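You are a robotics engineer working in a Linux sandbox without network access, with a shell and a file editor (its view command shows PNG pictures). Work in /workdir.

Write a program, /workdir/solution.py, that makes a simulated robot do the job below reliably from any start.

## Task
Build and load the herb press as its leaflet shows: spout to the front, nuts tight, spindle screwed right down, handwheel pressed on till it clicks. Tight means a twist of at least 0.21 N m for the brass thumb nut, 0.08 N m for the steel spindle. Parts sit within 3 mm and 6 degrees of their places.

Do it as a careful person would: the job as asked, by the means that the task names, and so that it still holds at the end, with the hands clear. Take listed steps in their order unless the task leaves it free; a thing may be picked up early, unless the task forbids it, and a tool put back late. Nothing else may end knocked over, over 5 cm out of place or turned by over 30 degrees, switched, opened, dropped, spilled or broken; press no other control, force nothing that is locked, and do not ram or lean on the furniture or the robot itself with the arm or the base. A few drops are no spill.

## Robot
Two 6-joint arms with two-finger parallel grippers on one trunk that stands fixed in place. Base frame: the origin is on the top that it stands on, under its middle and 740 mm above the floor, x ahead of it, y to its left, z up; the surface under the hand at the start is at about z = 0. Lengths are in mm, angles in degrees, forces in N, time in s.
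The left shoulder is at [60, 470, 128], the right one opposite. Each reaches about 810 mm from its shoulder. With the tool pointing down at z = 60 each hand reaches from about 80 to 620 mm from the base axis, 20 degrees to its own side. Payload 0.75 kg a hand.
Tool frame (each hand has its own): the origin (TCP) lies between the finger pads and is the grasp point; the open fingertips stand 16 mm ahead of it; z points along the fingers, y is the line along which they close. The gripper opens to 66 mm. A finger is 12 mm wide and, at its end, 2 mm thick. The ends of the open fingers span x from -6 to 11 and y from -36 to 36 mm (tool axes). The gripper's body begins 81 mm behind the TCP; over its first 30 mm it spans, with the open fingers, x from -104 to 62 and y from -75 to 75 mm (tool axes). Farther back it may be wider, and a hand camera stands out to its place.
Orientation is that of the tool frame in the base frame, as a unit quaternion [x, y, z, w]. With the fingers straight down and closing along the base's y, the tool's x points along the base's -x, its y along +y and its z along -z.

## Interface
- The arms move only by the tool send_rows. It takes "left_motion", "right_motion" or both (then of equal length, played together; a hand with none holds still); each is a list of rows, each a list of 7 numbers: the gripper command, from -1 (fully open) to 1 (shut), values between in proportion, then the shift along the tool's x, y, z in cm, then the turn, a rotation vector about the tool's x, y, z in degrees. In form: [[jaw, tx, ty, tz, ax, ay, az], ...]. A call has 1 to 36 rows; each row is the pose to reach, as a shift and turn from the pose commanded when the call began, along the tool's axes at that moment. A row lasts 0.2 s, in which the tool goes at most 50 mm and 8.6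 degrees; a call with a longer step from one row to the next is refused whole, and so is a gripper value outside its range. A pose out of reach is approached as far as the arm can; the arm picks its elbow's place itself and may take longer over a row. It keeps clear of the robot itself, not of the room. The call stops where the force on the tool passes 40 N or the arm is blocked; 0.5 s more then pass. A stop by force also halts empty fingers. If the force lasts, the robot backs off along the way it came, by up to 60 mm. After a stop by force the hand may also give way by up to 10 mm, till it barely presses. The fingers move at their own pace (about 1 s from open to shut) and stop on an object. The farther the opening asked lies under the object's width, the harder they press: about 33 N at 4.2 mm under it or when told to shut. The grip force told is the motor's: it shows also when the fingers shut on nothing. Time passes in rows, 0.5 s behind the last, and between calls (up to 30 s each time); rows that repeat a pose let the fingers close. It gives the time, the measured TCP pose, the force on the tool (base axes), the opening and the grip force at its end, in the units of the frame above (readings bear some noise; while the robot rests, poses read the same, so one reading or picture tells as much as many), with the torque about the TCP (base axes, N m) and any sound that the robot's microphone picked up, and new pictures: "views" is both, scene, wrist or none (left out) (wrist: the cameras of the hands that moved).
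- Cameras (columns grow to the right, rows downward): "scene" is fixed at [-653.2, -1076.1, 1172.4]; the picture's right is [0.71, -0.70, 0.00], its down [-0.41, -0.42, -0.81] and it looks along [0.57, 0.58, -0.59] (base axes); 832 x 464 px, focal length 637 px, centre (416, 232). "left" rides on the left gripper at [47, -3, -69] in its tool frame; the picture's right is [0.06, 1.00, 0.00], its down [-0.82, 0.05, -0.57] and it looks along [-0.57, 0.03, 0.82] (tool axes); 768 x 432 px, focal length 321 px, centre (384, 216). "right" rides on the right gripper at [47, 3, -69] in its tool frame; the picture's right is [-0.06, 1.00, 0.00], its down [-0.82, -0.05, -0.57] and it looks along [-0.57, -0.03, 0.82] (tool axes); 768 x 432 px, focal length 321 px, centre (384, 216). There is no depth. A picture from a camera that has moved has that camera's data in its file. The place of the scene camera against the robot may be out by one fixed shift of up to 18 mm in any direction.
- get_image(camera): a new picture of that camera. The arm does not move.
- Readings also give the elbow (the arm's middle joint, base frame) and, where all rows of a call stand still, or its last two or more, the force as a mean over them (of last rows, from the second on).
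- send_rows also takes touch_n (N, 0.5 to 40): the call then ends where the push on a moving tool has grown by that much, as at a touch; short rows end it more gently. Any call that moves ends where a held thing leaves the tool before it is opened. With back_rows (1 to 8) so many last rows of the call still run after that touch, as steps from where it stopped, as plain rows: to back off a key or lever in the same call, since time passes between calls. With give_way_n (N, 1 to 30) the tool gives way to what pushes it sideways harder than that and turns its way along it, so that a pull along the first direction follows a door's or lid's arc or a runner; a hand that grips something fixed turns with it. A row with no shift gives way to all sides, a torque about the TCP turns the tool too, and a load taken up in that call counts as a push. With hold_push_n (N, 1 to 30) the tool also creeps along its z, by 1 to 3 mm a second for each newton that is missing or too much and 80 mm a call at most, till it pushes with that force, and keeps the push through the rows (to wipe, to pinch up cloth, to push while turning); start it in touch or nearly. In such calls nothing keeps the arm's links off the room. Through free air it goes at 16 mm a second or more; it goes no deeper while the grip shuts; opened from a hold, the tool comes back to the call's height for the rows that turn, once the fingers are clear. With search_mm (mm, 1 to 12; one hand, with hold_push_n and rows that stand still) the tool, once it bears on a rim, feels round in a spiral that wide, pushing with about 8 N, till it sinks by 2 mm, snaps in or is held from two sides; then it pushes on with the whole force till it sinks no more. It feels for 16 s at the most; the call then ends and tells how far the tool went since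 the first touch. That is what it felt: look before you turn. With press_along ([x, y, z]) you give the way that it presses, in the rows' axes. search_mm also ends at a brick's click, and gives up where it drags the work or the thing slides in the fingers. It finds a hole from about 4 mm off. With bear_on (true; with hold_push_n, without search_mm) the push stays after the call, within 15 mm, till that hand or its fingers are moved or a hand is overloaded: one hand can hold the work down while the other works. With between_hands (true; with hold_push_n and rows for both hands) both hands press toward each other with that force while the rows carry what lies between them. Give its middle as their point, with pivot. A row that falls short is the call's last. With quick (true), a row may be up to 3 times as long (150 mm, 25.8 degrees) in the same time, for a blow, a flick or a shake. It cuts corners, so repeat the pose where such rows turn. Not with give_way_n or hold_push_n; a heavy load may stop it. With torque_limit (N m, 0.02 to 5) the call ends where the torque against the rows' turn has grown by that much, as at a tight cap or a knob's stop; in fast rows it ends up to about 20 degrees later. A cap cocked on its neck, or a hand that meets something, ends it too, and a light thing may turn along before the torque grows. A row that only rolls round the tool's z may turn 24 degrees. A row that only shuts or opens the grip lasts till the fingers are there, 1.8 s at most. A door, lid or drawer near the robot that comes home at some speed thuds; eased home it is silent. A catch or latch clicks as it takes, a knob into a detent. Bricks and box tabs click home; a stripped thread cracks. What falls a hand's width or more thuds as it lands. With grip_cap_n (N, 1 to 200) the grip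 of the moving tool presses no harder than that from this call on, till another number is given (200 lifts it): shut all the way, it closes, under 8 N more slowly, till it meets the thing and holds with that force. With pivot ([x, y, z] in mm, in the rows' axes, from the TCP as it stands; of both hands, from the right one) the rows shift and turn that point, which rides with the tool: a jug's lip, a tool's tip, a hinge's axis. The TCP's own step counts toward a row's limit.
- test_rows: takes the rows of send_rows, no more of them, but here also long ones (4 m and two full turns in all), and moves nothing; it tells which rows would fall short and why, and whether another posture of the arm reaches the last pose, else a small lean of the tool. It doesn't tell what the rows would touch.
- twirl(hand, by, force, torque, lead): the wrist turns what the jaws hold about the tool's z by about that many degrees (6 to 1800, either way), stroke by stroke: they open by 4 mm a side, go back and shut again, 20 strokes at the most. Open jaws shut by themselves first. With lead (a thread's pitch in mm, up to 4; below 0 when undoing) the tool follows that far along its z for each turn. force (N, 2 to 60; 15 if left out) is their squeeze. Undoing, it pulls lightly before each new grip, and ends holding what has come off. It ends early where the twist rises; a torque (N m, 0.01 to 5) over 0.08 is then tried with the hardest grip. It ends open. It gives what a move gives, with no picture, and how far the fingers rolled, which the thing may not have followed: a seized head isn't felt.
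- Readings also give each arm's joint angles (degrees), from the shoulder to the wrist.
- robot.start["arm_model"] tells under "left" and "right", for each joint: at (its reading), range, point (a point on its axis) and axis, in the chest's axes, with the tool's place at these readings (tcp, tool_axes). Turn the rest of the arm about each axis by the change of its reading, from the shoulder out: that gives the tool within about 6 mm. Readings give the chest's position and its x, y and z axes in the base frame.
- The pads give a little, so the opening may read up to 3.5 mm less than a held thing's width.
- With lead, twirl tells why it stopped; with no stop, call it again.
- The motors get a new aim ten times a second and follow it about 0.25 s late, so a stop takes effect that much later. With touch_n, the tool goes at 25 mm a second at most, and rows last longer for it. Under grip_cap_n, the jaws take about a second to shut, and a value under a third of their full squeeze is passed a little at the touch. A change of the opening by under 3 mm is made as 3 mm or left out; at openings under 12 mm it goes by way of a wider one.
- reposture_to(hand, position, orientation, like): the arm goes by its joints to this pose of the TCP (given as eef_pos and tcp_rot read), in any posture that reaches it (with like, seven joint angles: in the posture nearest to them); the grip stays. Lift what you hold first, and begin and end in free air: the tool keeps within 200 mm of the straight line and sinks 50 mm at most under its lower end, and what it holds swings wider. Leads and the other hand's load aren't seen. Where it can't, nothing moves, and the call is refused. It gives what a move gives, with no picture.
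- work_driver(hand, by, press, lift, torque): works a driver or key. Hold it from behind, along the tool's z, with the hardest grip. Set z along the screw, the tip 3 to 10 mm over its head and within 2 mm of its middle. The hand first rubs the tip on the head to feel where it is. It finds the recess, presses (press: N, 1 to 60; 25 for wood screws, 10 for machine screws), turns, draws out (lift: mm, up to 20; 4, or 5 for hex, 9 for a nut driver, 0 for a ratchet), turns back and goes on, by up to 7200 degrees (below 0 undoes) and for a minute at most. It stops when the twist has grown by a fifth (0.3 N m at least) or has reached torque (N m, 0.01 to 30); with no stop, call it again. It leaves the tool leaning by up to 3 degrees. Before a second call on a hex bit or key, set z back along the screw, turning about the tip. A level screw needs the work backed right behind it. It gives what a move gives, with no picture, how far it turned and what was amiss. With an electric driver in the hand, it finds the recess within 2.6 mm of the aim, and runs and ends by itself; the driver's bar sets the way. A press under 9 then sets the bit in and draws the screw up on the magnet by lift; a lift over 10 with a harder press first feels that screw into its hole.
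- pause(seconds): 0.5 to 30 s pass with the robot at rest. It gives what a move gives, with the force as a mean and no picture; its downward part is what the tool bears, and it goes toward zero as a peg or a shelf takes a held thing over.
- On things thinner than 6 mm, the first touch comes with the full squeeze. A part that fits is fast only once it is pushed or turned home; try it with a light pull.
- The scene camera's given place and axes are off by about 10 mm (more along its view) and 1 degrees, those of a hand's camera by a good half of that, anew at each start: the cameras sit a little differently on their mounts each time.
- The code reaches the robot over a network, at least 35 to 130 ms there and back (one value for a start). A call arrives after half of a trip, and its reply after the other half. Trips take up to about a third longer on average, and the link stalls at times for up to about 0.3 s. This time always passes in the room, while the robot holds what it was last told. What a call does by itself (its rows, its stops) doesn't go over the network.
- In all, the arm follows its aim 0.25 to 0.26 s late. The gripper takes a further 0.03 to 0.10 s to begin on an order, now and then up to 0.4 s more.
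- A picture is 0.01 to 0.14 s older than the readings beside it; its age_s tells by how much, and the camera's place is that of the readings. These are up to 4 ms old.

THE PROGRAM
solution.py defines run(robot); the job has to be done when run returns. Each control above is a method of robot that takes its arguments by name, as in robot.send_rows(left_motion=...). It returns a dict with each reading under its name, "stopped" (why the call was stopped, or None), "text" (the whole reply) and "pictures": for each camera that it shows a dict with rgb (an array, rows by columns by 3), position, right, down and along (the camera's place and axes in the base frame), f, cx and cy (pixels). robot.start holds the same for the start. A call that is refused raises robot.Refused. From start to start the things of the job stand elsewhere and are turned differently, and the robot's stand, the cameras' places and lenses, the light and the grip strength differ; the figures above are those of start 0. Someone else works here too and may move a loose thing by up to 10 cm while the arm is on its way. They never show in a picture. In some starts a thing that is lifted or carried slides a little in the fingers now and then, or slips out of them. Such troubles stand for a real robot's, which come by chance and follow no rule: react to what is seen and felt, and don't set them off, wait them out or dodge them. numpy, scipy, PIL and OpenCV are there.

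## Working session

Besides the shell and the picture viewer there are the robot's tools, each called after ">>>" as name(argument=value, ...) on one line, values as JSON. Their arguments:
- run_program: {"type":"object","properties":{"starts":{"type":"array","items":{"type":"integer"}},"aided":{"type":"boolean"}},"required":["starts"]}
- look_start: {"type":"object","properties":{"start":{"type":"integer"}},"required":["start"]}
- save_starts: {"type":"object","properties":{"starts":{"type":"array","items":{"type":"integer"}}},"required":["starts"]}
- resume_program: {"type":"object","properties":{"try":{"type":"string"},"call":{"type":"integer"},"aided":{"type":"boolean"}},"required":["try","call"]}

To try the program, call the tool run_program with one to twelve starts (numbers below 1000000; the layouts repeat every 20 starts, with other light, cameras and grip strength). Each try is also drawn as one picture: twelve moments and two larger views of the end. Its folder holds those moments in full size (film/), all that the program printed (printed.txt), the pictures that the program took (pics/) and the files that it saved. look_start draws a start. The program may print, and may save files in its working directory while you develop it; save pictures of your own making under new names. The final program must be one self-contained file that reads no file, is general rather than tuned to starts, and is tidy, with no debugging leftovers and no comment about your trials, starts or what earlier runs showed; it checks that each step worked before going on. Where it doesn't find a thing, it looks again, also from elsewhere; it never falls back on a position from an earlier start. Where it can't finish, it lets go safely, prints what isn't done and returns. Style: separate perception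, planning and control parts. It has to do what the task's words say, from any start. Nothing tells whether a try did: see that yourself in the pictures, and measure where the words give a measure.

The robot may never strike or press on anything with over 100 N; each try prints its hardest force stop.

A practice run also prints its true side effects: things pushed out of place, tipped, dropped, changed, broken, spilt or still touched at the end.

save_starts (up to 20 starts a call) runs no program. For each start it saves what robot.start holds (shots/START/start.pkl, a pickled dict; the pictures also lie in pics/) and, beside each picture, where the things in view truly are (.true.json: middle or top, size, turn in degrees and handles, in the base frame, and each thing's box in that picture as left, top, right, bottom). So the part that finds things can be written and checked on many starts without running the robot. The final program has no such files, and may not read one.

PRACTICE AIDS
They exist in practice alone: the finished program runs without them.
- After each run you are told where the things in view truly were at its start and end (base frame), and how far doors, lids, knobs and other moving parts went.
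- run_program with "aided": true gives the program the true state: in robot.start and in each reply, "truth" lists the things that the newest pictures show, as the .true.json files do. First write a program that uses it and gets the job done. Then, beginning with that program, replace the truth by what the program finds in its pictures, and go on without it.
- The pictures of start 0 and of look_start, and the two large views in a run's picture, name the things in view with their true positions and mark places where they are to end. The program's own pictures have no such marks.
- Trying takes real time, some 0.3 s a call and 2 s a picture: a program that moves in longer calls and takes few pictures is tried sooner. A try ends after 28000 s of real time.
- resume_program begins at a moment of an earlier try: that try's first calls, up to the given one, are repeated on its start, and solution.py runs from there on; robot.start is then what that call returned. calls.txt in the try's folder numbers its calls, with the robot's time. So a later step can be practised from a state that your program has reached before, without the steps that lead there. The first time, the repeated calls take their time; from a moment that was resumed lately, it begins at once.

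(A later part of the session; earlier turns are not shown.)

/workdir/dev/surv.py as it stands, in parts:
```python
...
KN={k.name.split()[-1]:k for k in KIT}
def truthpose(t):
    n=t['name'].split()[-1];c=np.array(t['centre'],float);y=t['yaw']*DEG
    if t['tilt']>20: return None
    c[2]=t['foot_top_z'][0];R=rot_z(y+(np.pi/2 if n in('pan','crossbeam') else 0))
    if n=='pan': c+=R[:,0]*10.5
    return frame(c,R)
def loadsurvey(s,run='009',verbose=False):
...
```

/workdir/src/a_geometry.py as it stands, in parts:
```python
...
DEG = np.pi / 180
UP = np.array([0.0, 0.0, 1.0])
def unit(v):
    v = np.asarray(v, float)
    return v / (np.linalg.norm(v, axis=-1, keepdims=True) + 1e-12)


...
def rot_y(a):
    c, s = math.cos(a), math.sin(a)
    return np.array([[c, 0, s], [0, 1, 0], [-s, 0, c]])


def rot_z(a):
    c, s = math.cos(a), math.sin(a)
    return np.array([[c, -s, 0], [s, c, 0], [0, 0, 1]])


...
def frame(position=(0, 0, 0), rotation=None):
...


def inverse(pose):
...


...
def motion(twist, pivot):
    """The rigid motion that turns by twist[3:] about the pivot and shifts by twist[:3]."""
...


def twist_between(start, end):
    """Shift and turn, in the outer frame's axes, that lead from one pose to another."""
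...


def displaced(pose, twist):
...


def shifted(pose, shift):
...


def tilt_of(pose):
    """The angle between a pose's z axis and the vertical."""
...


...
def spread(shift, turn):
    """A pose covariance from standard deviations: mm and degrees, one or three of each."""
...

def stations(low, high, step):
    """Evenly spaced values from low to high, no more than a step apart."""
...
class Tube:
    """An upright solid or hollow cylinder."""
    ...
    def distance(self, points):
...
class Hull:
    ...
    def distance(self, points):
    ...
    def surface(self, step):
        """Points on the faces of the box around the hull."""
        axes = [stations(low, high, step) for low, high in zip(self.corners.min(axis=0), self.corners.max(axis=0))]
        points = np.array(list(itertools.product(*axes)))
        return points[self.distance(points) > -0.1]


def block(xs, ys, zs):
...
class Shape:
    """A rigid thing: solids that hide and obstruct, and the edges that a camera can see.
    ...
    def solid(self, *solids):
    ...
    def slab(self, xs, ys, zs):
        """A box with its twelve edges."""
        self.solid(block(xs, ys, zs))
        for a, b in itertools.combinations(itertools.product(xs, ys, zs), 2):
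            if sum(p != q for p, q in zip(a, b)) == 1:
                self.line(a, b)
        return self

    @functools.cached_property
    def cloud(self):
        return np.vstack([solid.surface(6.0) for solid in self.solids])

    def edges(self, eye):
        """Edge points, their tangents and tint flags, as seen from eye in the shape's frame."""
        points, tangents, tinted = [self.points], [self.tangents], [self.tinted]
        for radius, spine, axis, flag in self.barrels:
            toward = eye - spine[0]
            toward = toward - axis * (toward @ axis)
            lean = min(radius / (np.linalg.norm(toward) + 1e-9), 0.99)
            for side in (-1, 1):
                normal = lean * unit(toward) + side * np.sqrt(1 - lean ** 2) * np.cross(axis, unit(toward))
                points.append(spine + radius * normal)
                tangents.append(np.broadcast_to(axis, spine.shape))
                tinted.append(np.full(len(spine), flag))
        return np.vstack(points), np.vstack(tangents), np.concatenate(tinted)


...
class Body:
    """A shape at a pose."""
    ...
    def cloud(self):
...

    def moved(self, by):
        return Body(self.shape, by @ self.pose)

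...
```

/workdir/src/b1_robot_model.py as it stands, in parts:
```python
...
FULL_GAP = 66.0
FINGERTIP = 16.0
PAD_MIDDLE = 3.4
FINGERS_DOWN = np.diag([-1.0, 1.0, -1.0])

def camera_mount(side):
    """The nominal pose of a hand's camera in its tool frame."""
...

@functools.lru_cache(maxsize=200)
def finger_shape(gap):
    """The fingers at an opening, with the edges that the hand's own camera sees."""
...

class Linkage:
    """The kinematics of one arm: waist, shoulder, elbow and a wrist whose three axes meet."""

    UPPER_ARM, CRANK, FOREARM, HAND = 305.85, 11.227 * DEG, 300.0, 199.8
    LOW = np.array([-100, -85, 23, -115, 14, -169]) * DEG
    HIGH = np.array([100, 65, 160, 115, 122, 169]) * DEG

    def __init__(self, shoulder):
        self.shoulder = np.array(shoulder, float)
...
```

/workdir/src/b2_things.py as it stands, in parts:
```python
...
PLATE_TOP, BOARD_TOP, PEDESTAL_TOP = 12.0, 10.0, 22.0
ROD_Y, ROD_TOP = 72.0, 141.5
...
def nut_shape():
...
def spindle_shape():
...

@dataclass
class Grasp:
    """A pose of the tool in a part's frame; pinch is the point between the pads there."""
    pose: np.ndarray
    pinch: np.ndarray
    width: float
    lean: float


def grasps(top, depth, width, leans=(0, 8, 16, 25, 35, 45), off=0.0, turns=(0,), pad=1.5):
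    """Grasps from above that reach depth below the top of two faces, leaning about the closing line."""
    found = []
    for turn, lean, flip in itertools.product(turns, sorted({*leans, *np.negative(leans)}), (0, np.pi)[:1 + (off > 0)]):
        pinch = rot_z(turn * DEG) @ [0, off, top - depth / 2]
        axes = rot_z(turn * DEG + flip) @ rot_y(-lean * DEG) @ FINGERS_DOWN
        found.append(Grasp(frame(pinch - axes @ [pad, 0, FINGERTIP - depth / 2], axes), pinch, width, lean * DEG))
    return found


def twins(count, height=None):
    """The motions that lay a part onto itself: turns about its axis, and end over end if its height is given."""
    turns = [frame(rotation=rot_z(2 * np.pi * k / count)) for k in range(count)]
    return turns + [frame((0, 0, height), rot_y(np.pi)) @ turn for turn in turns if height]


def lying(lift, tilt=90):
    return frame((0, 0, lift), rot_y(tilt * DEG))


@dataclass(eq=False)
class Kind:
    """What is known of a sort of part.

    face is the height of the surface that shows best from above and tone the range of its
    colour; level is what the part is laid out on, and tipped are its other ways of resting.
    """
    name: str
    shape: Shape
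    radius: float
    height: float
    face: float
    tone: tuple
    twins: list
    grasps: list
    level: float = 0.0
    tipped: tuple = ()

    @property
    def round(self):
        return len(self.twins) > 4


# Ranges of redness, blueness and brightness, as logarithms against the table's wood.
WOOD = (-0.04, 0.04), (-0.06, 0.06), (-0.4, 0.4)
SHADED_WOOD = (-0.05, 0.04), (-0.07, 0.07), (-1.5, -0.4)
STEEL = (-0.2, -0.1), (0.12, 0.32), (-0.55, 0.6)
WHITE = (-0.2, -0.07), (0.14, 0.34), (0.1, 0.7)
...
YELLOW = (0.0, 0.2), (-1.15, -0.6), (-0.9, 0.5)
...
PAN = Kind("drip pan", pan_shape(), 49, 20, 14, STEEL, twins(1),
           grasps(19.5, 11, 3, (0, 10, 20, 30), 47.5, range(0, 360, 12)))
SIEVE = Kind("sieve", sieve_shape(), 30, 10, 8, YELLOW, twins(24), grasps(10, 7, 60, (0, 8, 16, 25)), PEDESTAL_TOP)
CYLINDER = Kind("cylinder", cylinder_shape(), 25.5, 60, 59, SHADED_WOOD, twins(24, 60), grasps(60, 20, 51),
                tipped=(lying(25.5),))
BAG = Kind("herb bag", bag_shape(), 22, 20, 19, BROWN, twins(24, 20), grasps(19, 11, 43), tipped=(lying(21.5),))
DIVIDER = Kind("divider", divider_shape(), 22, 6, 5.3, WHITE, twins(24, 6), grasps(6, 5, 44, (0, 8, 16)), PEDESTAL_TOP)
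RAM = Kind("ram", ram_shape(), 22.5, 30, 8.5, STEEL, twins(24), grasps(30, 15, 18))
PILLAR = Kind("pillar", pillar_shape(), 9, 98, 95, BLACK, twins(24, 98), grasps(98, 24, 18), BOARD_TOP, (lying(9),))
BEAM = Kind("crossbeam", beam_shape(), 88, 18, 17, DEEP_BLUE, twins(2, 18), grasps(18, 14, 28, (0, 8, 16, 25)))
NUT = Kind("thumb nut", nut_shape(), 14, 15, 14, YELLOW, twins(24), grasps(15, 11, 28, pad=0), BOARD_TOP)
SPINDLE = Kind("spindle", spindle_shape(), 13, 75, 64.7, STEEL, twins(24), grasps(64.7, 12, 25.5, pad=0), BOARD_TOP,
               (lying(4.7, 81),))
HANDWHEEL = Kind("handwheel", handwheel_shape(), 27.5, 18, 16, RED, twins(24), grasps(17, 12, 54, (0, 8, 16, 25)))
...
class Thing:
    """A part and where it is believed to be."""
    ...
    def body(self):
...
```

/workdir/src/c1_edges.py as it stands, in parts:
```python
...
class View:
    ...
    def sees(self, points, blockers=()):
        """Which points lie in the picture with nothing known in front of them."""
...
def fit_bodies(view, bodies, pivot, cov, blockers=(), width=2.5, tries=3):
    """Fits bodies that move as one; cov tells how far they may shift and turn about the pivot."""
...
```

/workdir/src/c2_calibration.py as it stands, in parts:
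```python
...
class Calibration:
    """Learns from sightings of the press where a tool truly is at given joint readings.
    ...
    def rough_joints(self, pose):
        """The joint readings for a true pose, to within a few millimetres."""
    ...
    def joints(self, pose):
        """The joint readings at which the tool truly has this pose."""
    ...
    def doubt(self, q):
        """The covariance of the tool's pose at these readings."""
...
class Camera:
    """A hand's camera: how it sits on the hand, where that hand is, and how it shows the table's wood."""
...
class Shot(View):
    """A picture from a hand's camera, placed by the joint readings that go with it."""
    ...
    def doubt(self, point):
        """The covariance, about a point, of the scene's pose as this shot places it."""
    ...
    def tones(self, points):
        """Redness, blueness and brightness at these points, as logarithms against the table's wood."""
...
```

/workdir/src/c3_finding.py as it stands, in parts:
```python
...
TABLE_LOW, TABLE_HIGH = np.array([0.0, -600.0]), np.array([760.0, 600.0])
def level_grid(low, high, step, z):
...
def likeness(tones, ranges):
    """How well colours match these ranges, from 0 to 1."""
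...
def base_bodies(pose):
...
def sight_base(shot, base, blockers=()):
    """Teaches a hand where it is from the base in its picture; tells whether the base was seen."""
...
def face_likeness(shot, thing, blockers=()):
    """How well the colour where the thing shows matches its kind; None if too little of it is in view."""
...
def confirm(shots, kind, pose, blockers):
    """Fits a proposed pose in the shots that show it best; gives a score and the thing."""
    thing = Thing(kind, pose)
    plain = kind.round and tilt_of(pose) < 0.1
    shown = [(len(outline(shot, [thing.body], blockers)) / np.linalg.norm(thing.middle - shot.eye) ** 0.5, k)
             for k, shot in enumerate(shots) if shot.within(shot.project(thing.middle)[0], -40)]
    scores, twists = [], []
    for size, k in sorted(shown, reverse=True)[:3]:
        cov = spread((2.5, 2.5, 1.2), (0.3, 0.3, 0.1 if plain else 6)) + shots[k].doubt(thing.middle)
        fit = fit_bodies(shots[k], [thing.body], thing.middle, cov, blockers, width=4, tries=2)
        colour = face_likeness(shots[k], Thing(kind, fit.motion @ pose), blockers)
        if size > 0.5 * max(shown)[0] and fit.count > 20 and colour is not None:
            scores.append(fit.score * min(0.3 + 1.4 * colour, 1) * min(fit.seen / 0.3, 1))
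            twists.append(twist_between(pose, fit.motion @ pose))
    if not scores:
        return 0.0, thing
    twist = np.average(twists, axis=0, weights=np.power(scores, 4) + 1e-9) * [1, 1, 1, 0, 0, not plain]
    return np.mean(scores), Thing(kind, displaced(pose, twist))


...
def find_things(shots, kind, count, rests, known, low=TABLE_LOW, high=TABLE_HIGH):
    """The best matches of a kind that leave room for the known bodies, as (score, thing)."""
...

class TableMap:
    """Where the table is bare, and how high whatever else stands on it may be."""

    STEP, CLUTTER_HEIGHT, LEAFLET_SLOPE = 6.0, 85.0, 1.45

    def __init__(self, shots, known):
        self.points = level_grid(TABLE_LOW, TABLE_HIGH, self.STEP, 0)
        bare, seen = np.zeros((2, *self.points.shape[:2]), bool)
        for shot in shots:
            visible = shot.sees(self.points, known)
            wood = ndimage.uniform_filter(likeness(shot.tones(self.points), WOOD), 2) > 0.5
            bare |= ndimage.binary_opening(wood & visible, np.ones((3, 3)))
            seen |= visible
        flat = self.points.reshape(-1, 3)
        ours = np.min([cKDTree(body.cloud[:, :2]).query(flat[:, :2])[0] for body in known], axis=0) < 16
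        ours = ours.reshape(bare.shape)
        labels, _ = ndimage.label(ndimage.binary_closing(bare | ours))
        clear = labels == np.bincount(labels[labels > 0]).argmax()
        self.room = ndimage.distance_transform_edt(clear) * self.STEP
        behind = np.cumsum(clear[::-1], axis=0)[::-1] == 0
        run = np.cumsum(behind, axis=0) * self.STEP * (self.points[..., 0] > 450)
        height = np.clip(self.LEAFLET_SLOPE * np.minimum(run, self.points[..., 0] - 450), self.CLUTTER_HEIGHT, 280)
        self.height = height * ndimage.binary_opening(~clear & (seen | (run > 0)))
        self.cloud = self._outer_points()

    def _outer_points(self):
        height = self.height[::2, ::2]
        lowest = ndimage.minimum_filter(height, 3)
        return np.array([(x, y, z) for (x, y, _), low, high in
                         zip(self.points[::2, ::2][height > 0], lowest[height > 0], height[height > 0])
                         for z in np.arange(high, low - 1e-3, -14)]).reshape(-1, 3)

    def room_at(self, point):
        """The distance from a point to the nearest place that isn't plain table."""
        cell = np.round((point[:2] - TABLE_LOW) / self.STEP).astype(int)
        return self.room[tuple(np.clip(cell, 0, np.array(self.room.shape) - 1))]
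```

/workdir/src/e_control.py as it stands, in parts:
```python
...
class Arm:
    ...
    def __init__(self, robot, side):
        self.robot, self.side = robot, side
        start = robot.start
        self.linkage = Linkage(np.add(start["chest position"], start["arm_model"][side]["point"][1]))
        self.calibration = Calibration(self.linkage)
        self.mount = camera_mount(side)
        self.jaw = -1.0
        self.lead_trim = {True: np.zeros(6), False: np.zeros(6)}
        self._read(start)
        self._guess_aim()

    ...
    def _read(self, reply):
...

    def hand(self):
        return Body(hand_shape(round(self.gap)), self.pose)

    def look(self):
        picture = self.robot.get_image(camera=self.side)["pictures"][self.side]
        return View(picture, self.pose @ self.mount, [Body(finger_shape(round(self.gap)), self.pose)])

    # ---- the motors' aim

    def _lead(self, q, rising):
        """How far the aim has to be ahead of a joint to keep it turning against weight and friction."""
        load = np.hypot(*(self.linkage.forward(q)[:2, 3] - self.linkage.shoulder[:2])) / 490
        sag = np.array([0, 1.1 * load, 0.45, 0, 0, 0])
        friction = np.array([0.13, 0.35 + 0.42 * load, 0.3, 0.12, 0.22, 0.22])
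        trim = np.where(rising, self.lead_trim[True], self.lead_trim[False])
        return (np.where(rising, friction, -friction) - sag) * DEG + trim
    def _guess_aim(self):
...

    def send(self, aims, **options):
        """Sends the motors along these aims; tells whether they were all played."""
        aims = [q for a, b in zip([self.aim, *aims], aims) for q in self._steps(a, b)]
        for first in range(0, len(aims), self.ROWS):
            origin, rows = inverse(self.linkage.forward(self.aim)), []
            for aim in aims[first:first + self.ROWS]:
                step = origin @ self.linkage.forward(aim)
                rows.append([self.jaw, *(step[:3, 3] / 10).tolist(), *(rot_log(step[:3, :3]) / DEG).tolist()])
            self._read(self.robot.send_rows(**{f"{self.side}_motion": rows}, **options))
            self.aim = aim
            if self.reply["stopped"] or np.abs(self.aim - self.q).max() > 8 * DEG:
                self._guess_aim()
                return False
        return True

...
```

```bash
cd /workdir && python3 - <<'E'
s=open('src/b2_things.py').read()
s=s.replace("STEEL = (","DARK_WOOD = (0.09, 0.22), (-0.14, 0.02), (-1.1, -0.4)\nSTEEL = (")
s=s.replace('''NUT = Kind("thumb nut", nut_shape(), 14, 15, 14, YELLOW, twins(24), grasps(15, 11, 28, pad=0), BOARD_TOP)
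SPINDLE = Kind("spindle", spindle_shape(), 13, 75, 64.7, STEEL, twins(24), grasps(64.7, 12, 25.5, pad=0), BOARD_TOP,
               (lying(4.7, 81),))''','''NUT = Kind("thumb nut", nut_shape(), 14, 15, 14, YELLOW, twins(24), grasps(15, 11, 28, (0, 3, 8, 16, 25), pad=0),
           BOARD_TOP)
SPINDLE = Kind("spindle", spindle_shape(), 13, 75, 64.7, STEEL, twins(24),
               grasps(64.7, 12, 25.5, (0, 2, 4, 8, 16, 25, 35, 45, 55), pad=0), BOARD_TOP, (lying(4.7, 81),))''')
s+='''

@dataclass
class Step:
    """One picture of the leaflet: a part, its place on the base, and how it gets there.

    It is centred on the part of the kind `on`, first meets anything at the height `entry`,
    and is let go at the height `release`, if that is above its place.
    """
    kind: Kind
    place: tuple
    entry: float
    on: Kind = None
    release: float = None
    twist: float = None


CYLINDER_FLOOR, CYLINDER_TOP, BEAM_TOP = 21.8, 81.8, 128.0
LEAFLET = (
    Step(PAN, (0, 0, PLATE_TOP), 21),
    Step(SIEVE, (0, 0, 17), 21, PAN),
    Step(CYLINDER, (0, 0, CYLINDER_FLOOR), 27, SIEVE),
    Step(BAG, (0, 0, CYLINDER_FLOOR), CYLINDER_TOP, CYLINDER, CYLINDER_TOP - 6.5),
    Step(DIVIDER, (0, 0, CYLINDER_FLOOR + 20), CYLINDER_TOP, CYLINDER, CYLINDER_TOP),
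    Step(BAG, (0, 0, CYLINDER_FLOOR + 26), CYLINDER_TOP, CYLINDER, CYLINDER_TOP - 6.5),
    Step(RAM, (0, 0, CYLINDER_FLOOR + 46), CYLINDER_TOP, CYLINDER),
    Step(PILLAR, (0, ROD_Y, PLATE_TOP), ROD_TOP),
    Step(PILLAR, (0, -ROD_Y, PLATE_TOP), ROD_TOP),
    Step(BEAM, (0, 0, BEAM_TOP - 18), ROD_TOP),
    Step(NUT, (0, ROD_Y, BEAM_TOP), ROD_TOP, twist=0.21),
    Step(NUT, (0, -ROD_Y, BEAM_TOP), ROD_TOP, twist=0.21),
    Step(SPINDLE, (0, 0, CYLINDER_FLOOR + 76), BEAM_TOP, BEAM, BEAM_TOP - 25, twist=0.08),
    Step(HANDWHEEL, (0, 0, CYLINDER_FLOOR + 76 + 65), CYLINDER_FLOOR + 76 + 75, SPINDLE),
)
'''
open('src/b2_things.py','w').write(s)

s=open('src/c3_finding.py').read()
a=s.index('class TableMap')
s=s[:a]+'''class TableMap:
    """Where the table is bare, and how high whatever else stands on it may be."""

    STEP, CLUTTER_HEIGHT, BLOCK_HEIGHT, LEAFLET_SLOPE, LEAFLETS_FROM = 6.0, 85.0, 42.0, 1.45, 450.0

    def __init__(self, shots, known):
        self.points = level_grid(TABLE_LOW, TABLE_HIGH, self.STEP, 0)
        bare, board, seen = np.zeros((3, *self.points.shape[:2]), bool)
        for shot in shots:
            visible = shot.sees(self.points, known)
            for cells, tone, z in ((bare, WOOD, 0), (board, DARK_WOOD, BOARD_TOP)):
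                alike = ndimage.uniform_filter(likeness(shot.tones(self.points + z * UP), tone), 2) > 0.5
                cells |= ndimage.binary_opening(alike & visible, np.ones((3, 3)))
            seen |= visible
        beside = cKDTree(np.vstack([body.cloud[:, :2] for body in known])).query(self.points[..., :2])[0]
        board = ndimage.binary_dilation(ndimage.binary_closing(board, iterations=3)) & ~bare
        labels, _ = ndimage.label(ndimage.binary_closing(bare | (beside < 16)))
        clear = labels == np.bincount(labels[labels > 0]).argmax()
        self.room = ndimage.distance_transform_edt(clear & ~board) * self.STEP
        behind = np.cumsum(clear[::-1], axis=0)[::-1] == 0
        run = np.clip(np.cumsum(behind, axis=0) * self.STEP, 0, np.maximum(self.points[..., 0] - self.LEAFLETS_FROM, 0))
        clutter = ndimage.binary_opening(~clear & ~board & (seen | (run > 0)))
        self.height = np.maximum(clutter * np.clip(self.LEAFLET_SLOPE * run, self.CLUTTER_HEIGHT, 280),
                                 board * np.where(beside < 36, BOARD_TOP, self.BLOCK_HEIGHT))
        self.cloud = self._outer_points()

    def _outer_points(self):
        height = self.height[::2, ::2]
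        lowest = ndimage.minimum_filter(height, 3)
        return np.array([(x, y, z) for (x, y, _), low, high in
                         zip(self.points[::2, ::2][height > 0], lowest[height > 0], height[height > 0])
                         for z in np.arange(high, low - 1e-3, -14)]).reshape(-1, 3)

    def room_at(self, point):
        """The distance from a point to the nearest place that isn't plain table."""
        cell = np.round((point[:2] - TABLE_LOW) / self.STEP).astype(int)
        return self.room[tuple(np.clip(cell, 0, np.array(self.room.shape) - 1))]
'''
s=s.replace('''* [1, 1, 1, 0, 0, not plain]
    return np.mean(scores), Thing(kind, displaced(pose, twist))''','''* [1, 1, 0, 0, 0, not plain]
    return np.mean(scores), Thing(kind, displaced(pose, twist))''')
open('src/c3_finding.py','w').write(s)

s=open('src/b1_robot_model.py').read()
s=s.replace('''FINGERTIP = 16.0
PAD_MIDDLE = 3.4
''','''FINGERTIP = 16.0
''')
a=s.index('@functools.lru_cache(maxsize=200)\ndef hand_shape');b=s.index('class Linkage')
s=s[:a]+'''# The gripper behind its fingers, in the tool frame: rail, camera, the housing opposite it, and wrist.
PALM = Shape().solid(block((-26, 26), (-75, 75), (-118, -81)), block((36, 64), (-16, 16), (-92, -62)),
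                     block((-106, -30), (-24, 24), (-158, -100)), block((-34, 40), (-34, 34), (-230, -81)))
POLE = [Body(Shape().solid(Tube(48, 0, 45))), Body(Shape().solid(Tube(24, 0, 620)), frame(rotation=rot_y(-12 * DEG)))]


'''+s[b:]
open('src/b1_robot_model.py','w').write(s)

s=open('src/e_control.py').read()
s=s.replace('''        self.calibration = Calibration(self.linkage)
        self.mount = camera_mount(side)
''','''        self.camera = Camera(side, self.linkage)
        self.calibration = self.camera.calibration
''')
a=s.index('    def hand(self)');b=s.index("    # ---- the motors' aim")
s=s[:a]+'''    def look(self):
        return Shot(self.robot.get_image(camera=self.side)["pictures"][self.side], self.camera, self.q, self.gap)

'''+s[b:]
s+='''

    def twirl(self, **how):
        """Has the robot turn what the fingers hold, stroke by stroke; it ends with them open."""
        self._read(self.robot.twirl(hand=self.side, **how))
        self.jaw = float(np.clip(1 - 2 * self.gap / FULL_GAP, -1, 1))
        self._guess_aim()
'''
s=s.replace("**options)\n\n\n    def twirl","**options)\n\n    def twirl")
open('src/e_control.py','w').write(s)
E
cat > src/c4_scene.py <<'E'
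# ======================================================================================
# Perception: keeping track of the scene
# ======================================================================================

class Trouble(Exception):
    """A step did not work."""


class Lost(Trouble):
    """A thing is not where it was believed to be."""

    def __init__(self, thing, why):
        super().__init__(f"the {thing.kind.name} {why}")
        self.thing = thing


class Scene:
    """All that is known of the table: the base, the parts and the rest."""

    def __init__(self, base):
        self.base = base
        self.things, self.fitted = [], []
        self.table = None

    def bodies(self, without=None):
        return base_bodies(self.base) + [thing.body for thing in self.things if thing is not without]

    def blockers(self, shot, point, without=None):
        """The known bodies that are near enough to the line of sight to hide what is around a point."""
        line = np.linspace(shot.eye, point, 12)
        return [body for body in self.bodies(without) if body.distance(line).min() < 130]

    def loose(self, kind):
        return [thing for thing in self.things if thing.kind is kind and thing not in self.fitted]

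    def in_press(self, kind):
        return [thing for thing in self.fitted if thing.kind is kind][-1]

    def sight(self, shot):
        """Lets a hand take its bearings from the base, if its shot shows enough of it."""
        around = [thing.body for thing in self.things if np.linalg.norm(thing.middle - self.base[:3, 3]) < 330]
        return sight_base(shot, self.base, around)

    def locate(self, shot, thing, shift, turn):
        """Fits a thing that may be off by so many mm and degrees; gives its pose, or None if it isn't there."""
        blockers = self.blockers(shot, thing.middle, thing)
        cov = spread(shift, turn) + shot.doubt(thing.middle)
        fit = fit_bodies(shot, [thing.body], thing.middle, cov, blockers, width=6)
        seen = Thing(thing.kind, fit.motion @ thing.pose)
        colour = face_likeness(shot, seen, blockers)
        return seen.pose if fit.score > 0.33 and fit.count > 25 and (colour is None or colour > 0.2) else None


class Hold:
    """A thing in a hand; grip is its pose in the tool frame."""

    FIRM, SLID = spread((0.8, 0.3, 0.7), (0.5, 1.2, 0.6)), spread((3, 0.4, 4), (0.7, 7, 1))

    def __init__(self, thing, grasp, tool):
        self.thing, self.grasp = thing, grasp
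        planned = inverse(grasp.pose)
        pinch = carry(planned, grasp.pinch)
        actual = inverse(tool) @ thing.pose
        twist = np.r_[carry(actual, grasp.pinch) - pinch, twist_between(planned, actual)[3:]]
        self.grip = self.expected = motion(twist * [1, 0, 1, 0, 1, 0], pinch) @ planned

    def tool_for(self, pose):
        return pose @ inverse(self.grip)

    def measure(self, shot):
        """Sees how the thing sits between the fingers; tells whether it could be made out."""
        pose = shot.tool @ self.expected
        axes = linalg.block_diag(*[shot.tool[:3, :3]] * 2)
        firm, slid = (fit_bodies(shot, [Body(self.thing.kind.shape, pose)], carry(pose, self.grasp.pinch),
                                 axes @ cov @ axes.T, width=width) for cov, width in ((self.FIRM, 2.5), (self.SLID, 9)))
        fit = slid if slid.score > firm.score + 0.06 else firm
        if fit.score > 0.25:
            self.grip = inverse(shot.tool) @ fit.motion @ pose
            self.expected = self.grip if fit is slid else self.expected
        self.thing.pose = shot.tool @ self.grip
        return fit.score > 0.25
E
cat > src/d_planning.py <<'E'
# ======================================================================================
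# Planning: which hand takes a part, how, and along which way
# ======================================================================================

def opening(grasp):
    """How far the fingers open to pass a part."""
    return min(grasp.width + 13, FULL_GAP)


def shortfall(value, wanted):
    return max(1 - value / wanted, 0) ** 2


class Obstacles:
    """Points on all that a hand must keep clear of, except one thing."""

    def __init__(self, scene, without=None):
        self.known = np.vstack([body.cloud for body in scene.bodies(without) + POLE])
        self.guessed = scene.table.cloud

    @staticmethod
    def _clearance(body, cloud):
        low, high = body.cloud.min(axis=0) - 30, body.cloud.max(axis=0) + 30
        near = cloud[np.all((cloud > low) & (cloud < high), axis=1)]
        return min(body.distance(near).min(), 30) if len(near) else 30

    def cost(self, tool, gap):
        """How cramped a hand is at this pose; infinite where it would touch something."""
        fingers, palm = Body(finger_shape(round(gap)), tool), Body(PALM, tool)
        of_fingers = self._clearance(fingers, self.known)
        of_palm = min(self._clearance(palm, self.known), palm.cloud[:, 2].min())
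        if of_fingers < -0.3 or of_palm < 4 or fingers.cloud[:, 2].min() < 0.5:
            return np.inf
        return (2 * shortfall(of_fingers, 7) + 3 * shortfall(of_palm, 25)
                + shortfall(self._clearance(fingers, self.guessed), 9)
                + shortfall(self._clearance(palm, self.guessed), 20))

    def clearance(self, tool, gap, hold=None):
        """The least distance from a hand, with what it holds, to anything."""
        bodies = [Body(finger_shape(round(gap)), tool), Body(PALM, tool)]
        bodies += [Body(hold.thing.kind.shape, tool @ hold.grip)] if hold else []
        return min(min(self._clearance(body, self.known), self._clearance(body, self.guessed) + 6,
                       body.cloud[:, 2].min()) for body in bodies)


@dataclass
class Move:
    """One carry: an arm takes a thing by a grasp to a goal, which is a stopover unless it is final."""
    arm: object
    grasp: Grasp
    goal: np.ndarray
    final: bool = True


class Planner:
    """Chooses grasps, stopovers and routes."""

    STOPOVER_COST, MARGIN = 3.0, 20.0

    def __init__(self, scene, arms):
        self.scene, self.arms = scene, arms

    @staticmethod
    def posture_cost(arm, tool, rise):
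        """How awkward a pose of the tool, and the pose so much above it, are for an arm."""
        if tool[2, 2] > -0.45:
            return np.inf
        low, high = (arm.calibration.rough_joints(shifted(tool, z * UP)) for z in (0, rise))
        slack = min(arm.linkage.slack(low), arm.linkage.slack(high))
        if slack < 0:
            return np.inf
        off_plumb = np.pi - tilt_of(tool)
        return (1.5 * shortfall(slack, 14 * DEG) + 0.25 * (low[5] / np.pi) ** 2 + 0.3 * (low[3] / np.pi) ** 2
                + 0.5 * (off_plumb / (25 * DEG)) ** 2 + 8 * tool[2, 1] ** 2 / 0.1)

    def best_twin(self, arm, kind, pose, tool_in_part, gap, obstacles, rise):
        """Of the poses that are the same to a part as this one, the handiest: (cost, pose)."""
        options = [(self.posture_cost(arm, pose @ twin @ tool_in_part, rise), pose @ twin) for twin in kind.twins]
        best = np.inf, None
        for cost, option in sorted(options, key=lambda item: item[0]):
            if cost >= best[0]:
                break
            cost += obstacles.cost(option @ tool_in_part, gap)
            if cost < best[0]:
                best = cost, option
        return best

    def _costs(self, kind, pose, obstacles, rise, choices):
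        """The cost of each (arm, grasp) for a part at this pose, where it is possible."""
        costs = {(arm, k): self.best_twin(arm, kind, pose, kind.grasps[k].pose, opening(kind.grasps[k]), obstacles, rise)[0]
                 for arm, k in choices}
        return {choice: cost for choice, cost in costs.items() if cost < np.inf}

    def _choices(self, kind, most_lean=np.pi):
        return [(arm, k) for arm in self.arms for k, grasp in enumerate(kind.grasps) if abs(grasp.lean) <= most_lean]

    def regrasp(self, thing, most_lean):
        """The handiest way to take hold of a thing where it is."""
        costs = self._costs(thing.kind, thing.pose, Obstacles(self.scene, thing), 12, self._choices(thing.kind, most_lean))
        if not costs:
            raise Trouble(f"no hand reaches the {thing.kind.name}")
        arm, k = min(costs, key=lambda choice: costs[choice] + abs(thing.kind.grasps[choice[1]].lean) / (2 * DEG))
        return Move(arm, thing.kind.grasps[k], thing.pose)

    def carry(self, thing, goal, rise, most_lean):
        """The next move that brings a thing toward its goal, and the cost of the whole way."""
        kind, obstacles = thing.kind, Obstacles(self.scene, thing)
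        picks = self._costs(kind, thing.pose, obstacles, 25, self._choices(kind))
        places = self._costs(kind, goal, obstacles, rise, self._choices(kind, most_lean))
        options = [(picks[arm, k] + cost, Move(arm, kind.grasps[k], goal))
                   for (arm, k), cost in places.items() if (arm, k) in picks]
        if picks and places and min([cost for cost, _ in options], default=np.inf) > (
                min(picks.values()) + min(places.values()) + self.STOPOVER_COST):
            options += self._stopovers(kind, obstacles, picks, places)
        if not options:
            raise Trouble(f"no way was found to bring the {kind.name} to its place")
        return min(options, key=lambda option: option[0])

    def _stopovers(self, kind, obstacles, picks, places):
        """Ways by a spot on the table where the part is put down and taken anew."""
        if kind is SPINDLE:
            return []
        picks, places = ({choice: costs[choice] for choice in sorted(costs, key=costs.get)[:8]} for costs in (picks, places))
        first, second = (min(costs, key=costs.get)[0] for costs in (picks, places))
        options = []
        for spot in self._free_spots(kind, obstacles, first, second):
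            for yaw in np.arange(0, 1 if kind.round else 360, 45) * DEG:
                pose = frame(spot, rot_z(yaw))
                down, up = (self._costs(kind, pose, obstacles, 25, costs) for costs in (picks, places))
                if down and up:
                    arm, k = min(down, key=lambda choice: down[choice] + picks[choice])
                    cost = down[arm, k] + picks[arm, k] + min(up[choice] + places[choice] for choice in up)
                    options.append((cost + self.STOPOVER_COST, Move(arm, kind.grasps[k], pose, final=False)))
        return options

    def _free_spots(self, kind, obstacles, *arms, count=5):
        """A few spots of bare table, apart from each other, that are near to these arms."""
        spots = level_grid((110, -380), (520, 380), 15, 0).reshape(-1, 3)
        room = np.minimum(cKDTree(obstacles.known[:, :2]).query(spots[:, :2])[0],
                          [self.scene.table.room_at(spot) for spot in spots]) - kind.radius - 21 * (kind is PAN)
        reach = np.max([np.linalg.norm((spots - arm.linkage.shoulder)[:, :2], axis=1) for arm in arms], axis=0)
        cost = np.maximum(reach - 500, 0) / 40 + np.maximum(55 - room, 0) / 25 + np.abs(spots[:, 0] - 250) / 500
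        chosen = []
        for spot in spots[room > 10][np.argsort(cost[room > 10])]:
            if len(chosen) < count and all(np.linalg.norm(spot - other) > 40 for other in chosen):
                chosen.append(spot)
        return chosen

    def route(self, arm, tool, hold=None):
        """Postures that take an arm, clear of everything, to a pose of its tool."""
        obstacles = Obstacles(self.scene, hold.thing if hold else None)
        start, goal = arm.q, self.nearest_posture(arm, tool)
        best = -np.inf, None
        for inward, level in itertools.product((0, 90, -70), (0, 110, 150, 190, 230, 280)):
            way = self._climb(arm, start, level, inward) + self._climb(arm, goal, level, inward)[::-1]
            margin, least = self._margin(arm, way, obstacles, hold)
            if margin >= 0:
                return way[1:]
            if least > 0 and margin > best[0]:
                best = margin, way[1:]
        if best[1] is None:
            raise Trouble(f"the {arm.side} arm finds no free way")
        return best[1]

    @staticmethod
    def nearest_posture(arm, tool):
        return np.clip(arm.calibration.joints(tool), arm.linkage.LOW, arm.linkage.HIGH)

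    def _climb(self, arm, q, level, inward):
        """Postures from q straight up to a level, and there in toward the shoulder."""
        pose = arm.calibration.pose(q)
        poses = [shifted(pose, rise * UP) for rise in stations(0, max(level - pose[2, 3], 0), 45)]
        if inward:
            poses.append(shifted(poses[-1], inward * unit((arm.linkage.shoulder - pose[:3, 3]) * [1, 1, 0])))
        return [q] + [self.nearest_posture(arm, pose) for pose in poses[1:]]

    def _margin(self, arm, way, obstacles, hold):
        """By how much a way is clearer than it need be, and its least clearance; near its ends less is asked."""
        postures = [way[0]]
        for a, b in zip(way, way[1:]):
            postures += list(np.linspace(a, b, int(np.abs((b - a) * [5, 5, 5, 2, 2, 1]).max() / 0.17) + 2)[1:])
        poses = np.array([arm.calibration.pose(q) for q in postures])
        gone = np.r_[0, np.cumsum(np.linalg.norm(np.diff(poses[:, :3, 3], axis=0), axis=1))]
        clear = np.array([obstacles.clearance(pose, arm.gap, hold) for pose in poses])
        wanted = np.minimum(np.minimum(clear[0] + 0.25 * gone, clear[-1] + 0.25 * (gone[-1] - gone)) - 4, self.MARGIN)
        return (clear - wanted).min(), clear.min() - min(clear[0], clear[-1], 2) + 2
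E
python3 - <<'E'
s=open('/workdir/src/a_geometry.py').read()
s=s.replace('''        """Points on the faces of the box around the hull."""
        axes = [stations(low, high, step) for low, high in zip(self.corners.min(axis=0), self.corners.max(axis=0))]
        points = np.array(list(itertools.product(*axes)))
        return points[self.distance(points) > -0.1]
''','''        """The corners, and points on those faces that are square to the axes."""
        axes = [stations(low, high, step) for low, high in zip(self.corners.min(axis=0), self.corners.max(axis=0))]
        points = np.array(list(itertools.product(*axes)))
        return np.vstack([self.corners, points[np.abs(self.distance(points)) < 0.01]])
''')
s=s.replace('''    def edges(self, eye):''','''    @functools.cached_property
    def corners(self):
        return self.cloud[ConvexHull(self.cloud).vertices]

    def edges(self, eye):''')
s=s.replace('''    def moved(self, by):
        return Body(''','''    @property
    def bounds(self):
        corners = carry(self.pose, self.shape.corners)
        return corners.min(axis=0), corners.max(axis=0)

    def moved(self, by):
        return Body(''')
open('/workdir/src/a_geometry.py','w').write(s)
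s=open('/workdir/src/d_planning.py').read()
s=s.replace('''        low, high = body.cloud.min(axis=0) - 30, body.cloud.max(axis=0) + 30
        near = cloud[np.all((cloud > low) & (cloud < high), axis=1)]
''','''        low, high = body.bounds
        near = cloud[(cloud[:, 2] > low[2] - 30) & (cloud[:, 1] > low[1] - 30) & (cloud[:, 1] < high[1] + 30)]
        near = near[(near[:, 0] > low[0] - 30) & (near[:, 0] < high[0] + 30)]
''')
s=s.replace("palm.cloud[:, 2].min()","palm.bounds[0][2]").replace("fingers.cloud[:, 2].min()","fingers.bounds[0][2]").replace("body.cloud[:, 2].min()","body.bounds[0][2]")
open('/workdir/src/d_planning.py','w').write(s)
E
cat > dev/plan.py <<'E'
from surv import *
from collections import Counter
import os
class FakeArm:
    def __init__(s,side): s.side=side;s.linkage=Linkage((60,470*(1 if side=='left' else -1),128));s.calibration=Calibration(s.linkage);s.gap=66
for s in map(int,sys.argv[1:]):
    p=f'dev/scene{s}.pkl'
    shots,T,B=loadsurvey(s);S=Scene(B)
    for t in T:
        k=KN.get(t['name'].split()[-1])
        if k is None: continue
        P=truthpose(t)
        if P is None: P=find_things(shots,k,1,k.tipped,base_bodies(B),np.array(t['centre'][:2])-60,np.array(t['centre'][:2])+60)[0][1].pose
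        S.things.append(Thing(k,P))
    S.table=TableMap(shots,S.bodies());P=Planner(S,[FakeArm('left'),FakeArm('right')]);t0=time.time();out=[]
    for st in LEAFLET:
        goal=B@frame(st.place);rel=shifted(goal,(0,0,(st.release or st.place[2])-st.place[2]));o=st.kind.name.split()[-1][:4]
        try:
          th=None
          for it in range(3):
            c,m,th=min((( *P.carry(t,rel,st.entry+8-rel[2,3],3.1*DEG if st.kind is NUT else 9),t) for t in ([th] if th else S.loose(st.kind))),key=lambda x:x[0])
            o+=f' {m.arm.side[0]}{m.grasp.lean/DEG:.0f}({c:.1f})'+('' if m.final else f'@{m.goal[0,3]:.0f},{m.goal[1,3]:.0f}');th.pose=m.goal
            if m.final:break
          if st.kind is SPINDLE: m=P.regrasp(th,9*DEG);o+=f' tw {m.arm.side[0]}{m.grasp.lean/DEG:.0f}'
        except Trouble as e: o+=' FAIL '+str(e);th=S.loose(st.kind)[0]
        th.pose=goal;S.fitted.append(th);out.append(o)
    print(s,B[1,3],'; '.join(out),round(time.time()-t0))
E
export OMP_NUM_THREADS=1; (timeout 570 python3 dev/plan.py 1 3 10 13 16 > /tmp/p1 2>&1 & timeout 570 python3 dev/plan.py 2 6 14 15 17 >/tmp/p2 2>&1; wait); cat /tmp/p1 /tmp/p2
```

```text
1 0.0 pan r0(0.1); siev l0(1.3); cyli r0(0.2); bag r0(0.8); divi l0(0.6); bag r0(0.8); ram r16(0.6); pill l0(0.0); pill l35(2.0); cros r8(0.1); nut l-3(0.3); nut l0(3.4)@185,40 r0(0.0); spin l8(0.1) tw l4; hand l8(0.1) 3
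3 50.0 pan l0(0.3); siev l0(1.3); cyli r16(0.6); bag l16(1.2); divi l0(0.6); bag r16(1.2); ram r16(0.6); pill l0(0.0); pill l16(1.0); cros l0(0.1); nut l-3(0.3); nut l-3(3.3)@185,-35 r0(0.0); spin FAIL no way was found to bring the spindle to its place; hand l0(0.0) 3
10 50.0 pan r0(0.3); siev l0(1.3); cyli r16(0.6); bag r16(1.2); divi l0(0.6); bag r16(1.2); ram r16(0.6); pill l0(0.0); pill l16(1.0); cros l0(0.1); nut l-3(0.3); nut l-3(3.3)@170,-5 r0(0.0); spin FAIL no way was found to bring the spindle to its place; hand l0(0.0) 3
13 150.0 pan r0(3.1)@125,-80 l0(0.1); siev l0(1.3); cyli l0(0.2); bag l8(0.9); divi l0(0.6); bag l25(2.1); ram r35(3.5); pill l0(0.0); pill l0(0.0); cros l0(0.0); nut l-3(0.4); nut l3(0.3); spin l55(6.4) tw l0; hand l0(0.0) 4
16 50.0 pan r0(0.6); siev l0(1.3); cyli l8(0.3); bag l0(0.8); divi l0(0.6); bag r35(2.8); ram r16(0.6); pill l0(0.0); pill l16(1.0); cros l0(0.1); nut l-3(0.3); nut l-3(3.3)@185,-35 r0(0.0); spin l0(0.0) tw l0; hand l0(0.0) 3
2 50.0 pan l0(0.2); siev l0(1.3); cyli l8(0.3); bag r16(1.2); divi l0(0.6); bag r16(1.2); ram r16(0.6); pill l0(0.0); pill l16(1.0); cros l0(0.0); nut l-3(0.3); nut l0(3.4)@170,-5 r0(0.0); spin l0(0.0) tw l0; hand l0(0.0) 3
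6 50.0 pan r0(0.1); siev l0(1.3); cyli r16(0.6); bag r16(1.2); divi l0(0.6); bag r16(1.2); ram l0(0.2); pill l0(0.0); pill l16(1.0); cros l0(0.0); nut l0(0.4); nut l0(3.4)@170,-5 r0(0.0); spin l0(0.0) tw l0; hand l0(0.0) 3
14 50.0 pan r0(0.1); siev l0(1.3); cyli r16(0.6); bag l8(1.0); divi l0(0.6); bag r16(1.2); ram r16(0.6); pill l0(0.0); pill l16(1.0); cros l0(0.0); nut l-3(0.3); nut l0(3.4)@170,-5 r0(0.0); spin l0(0.0) tw l0; hand l0(0.0) 3
15 -50.0 pan r0(0.2); siev l-8(2.8); cyli r0(0.2); bag r0(0.8); divi l8(0.8); bag r0(0.8); ram r0(0.2); pill l8(0.2); pill l0(3.0)@170,-5 r0(0.0); cros r0(0.0); nut l0(0.3); nut l-3(3.3)@185,40 r0(0.0); spin l25(1.0) tw r0; hand r8(0.1) 4
Traceback (most recent call last):
  File "/workdir/dev/plan.py", line 8, in <module>
    shots,T,B=loadsurvey(s);S=Scene(B)
              ~~~~~~~~~~^^^
  File "/workdir/dev/surv.py", line 16, in loadsurvey
    m=(rough['left']+rough['right'])/2;B=frame((350,round(m[1,3]/50)*50,0))
       ~~~~~~~~~~~~~^~~~~~~~~~~~~~~
TypeError: unsupported operand type(s) for +: 'float' and 'NoneType'
```

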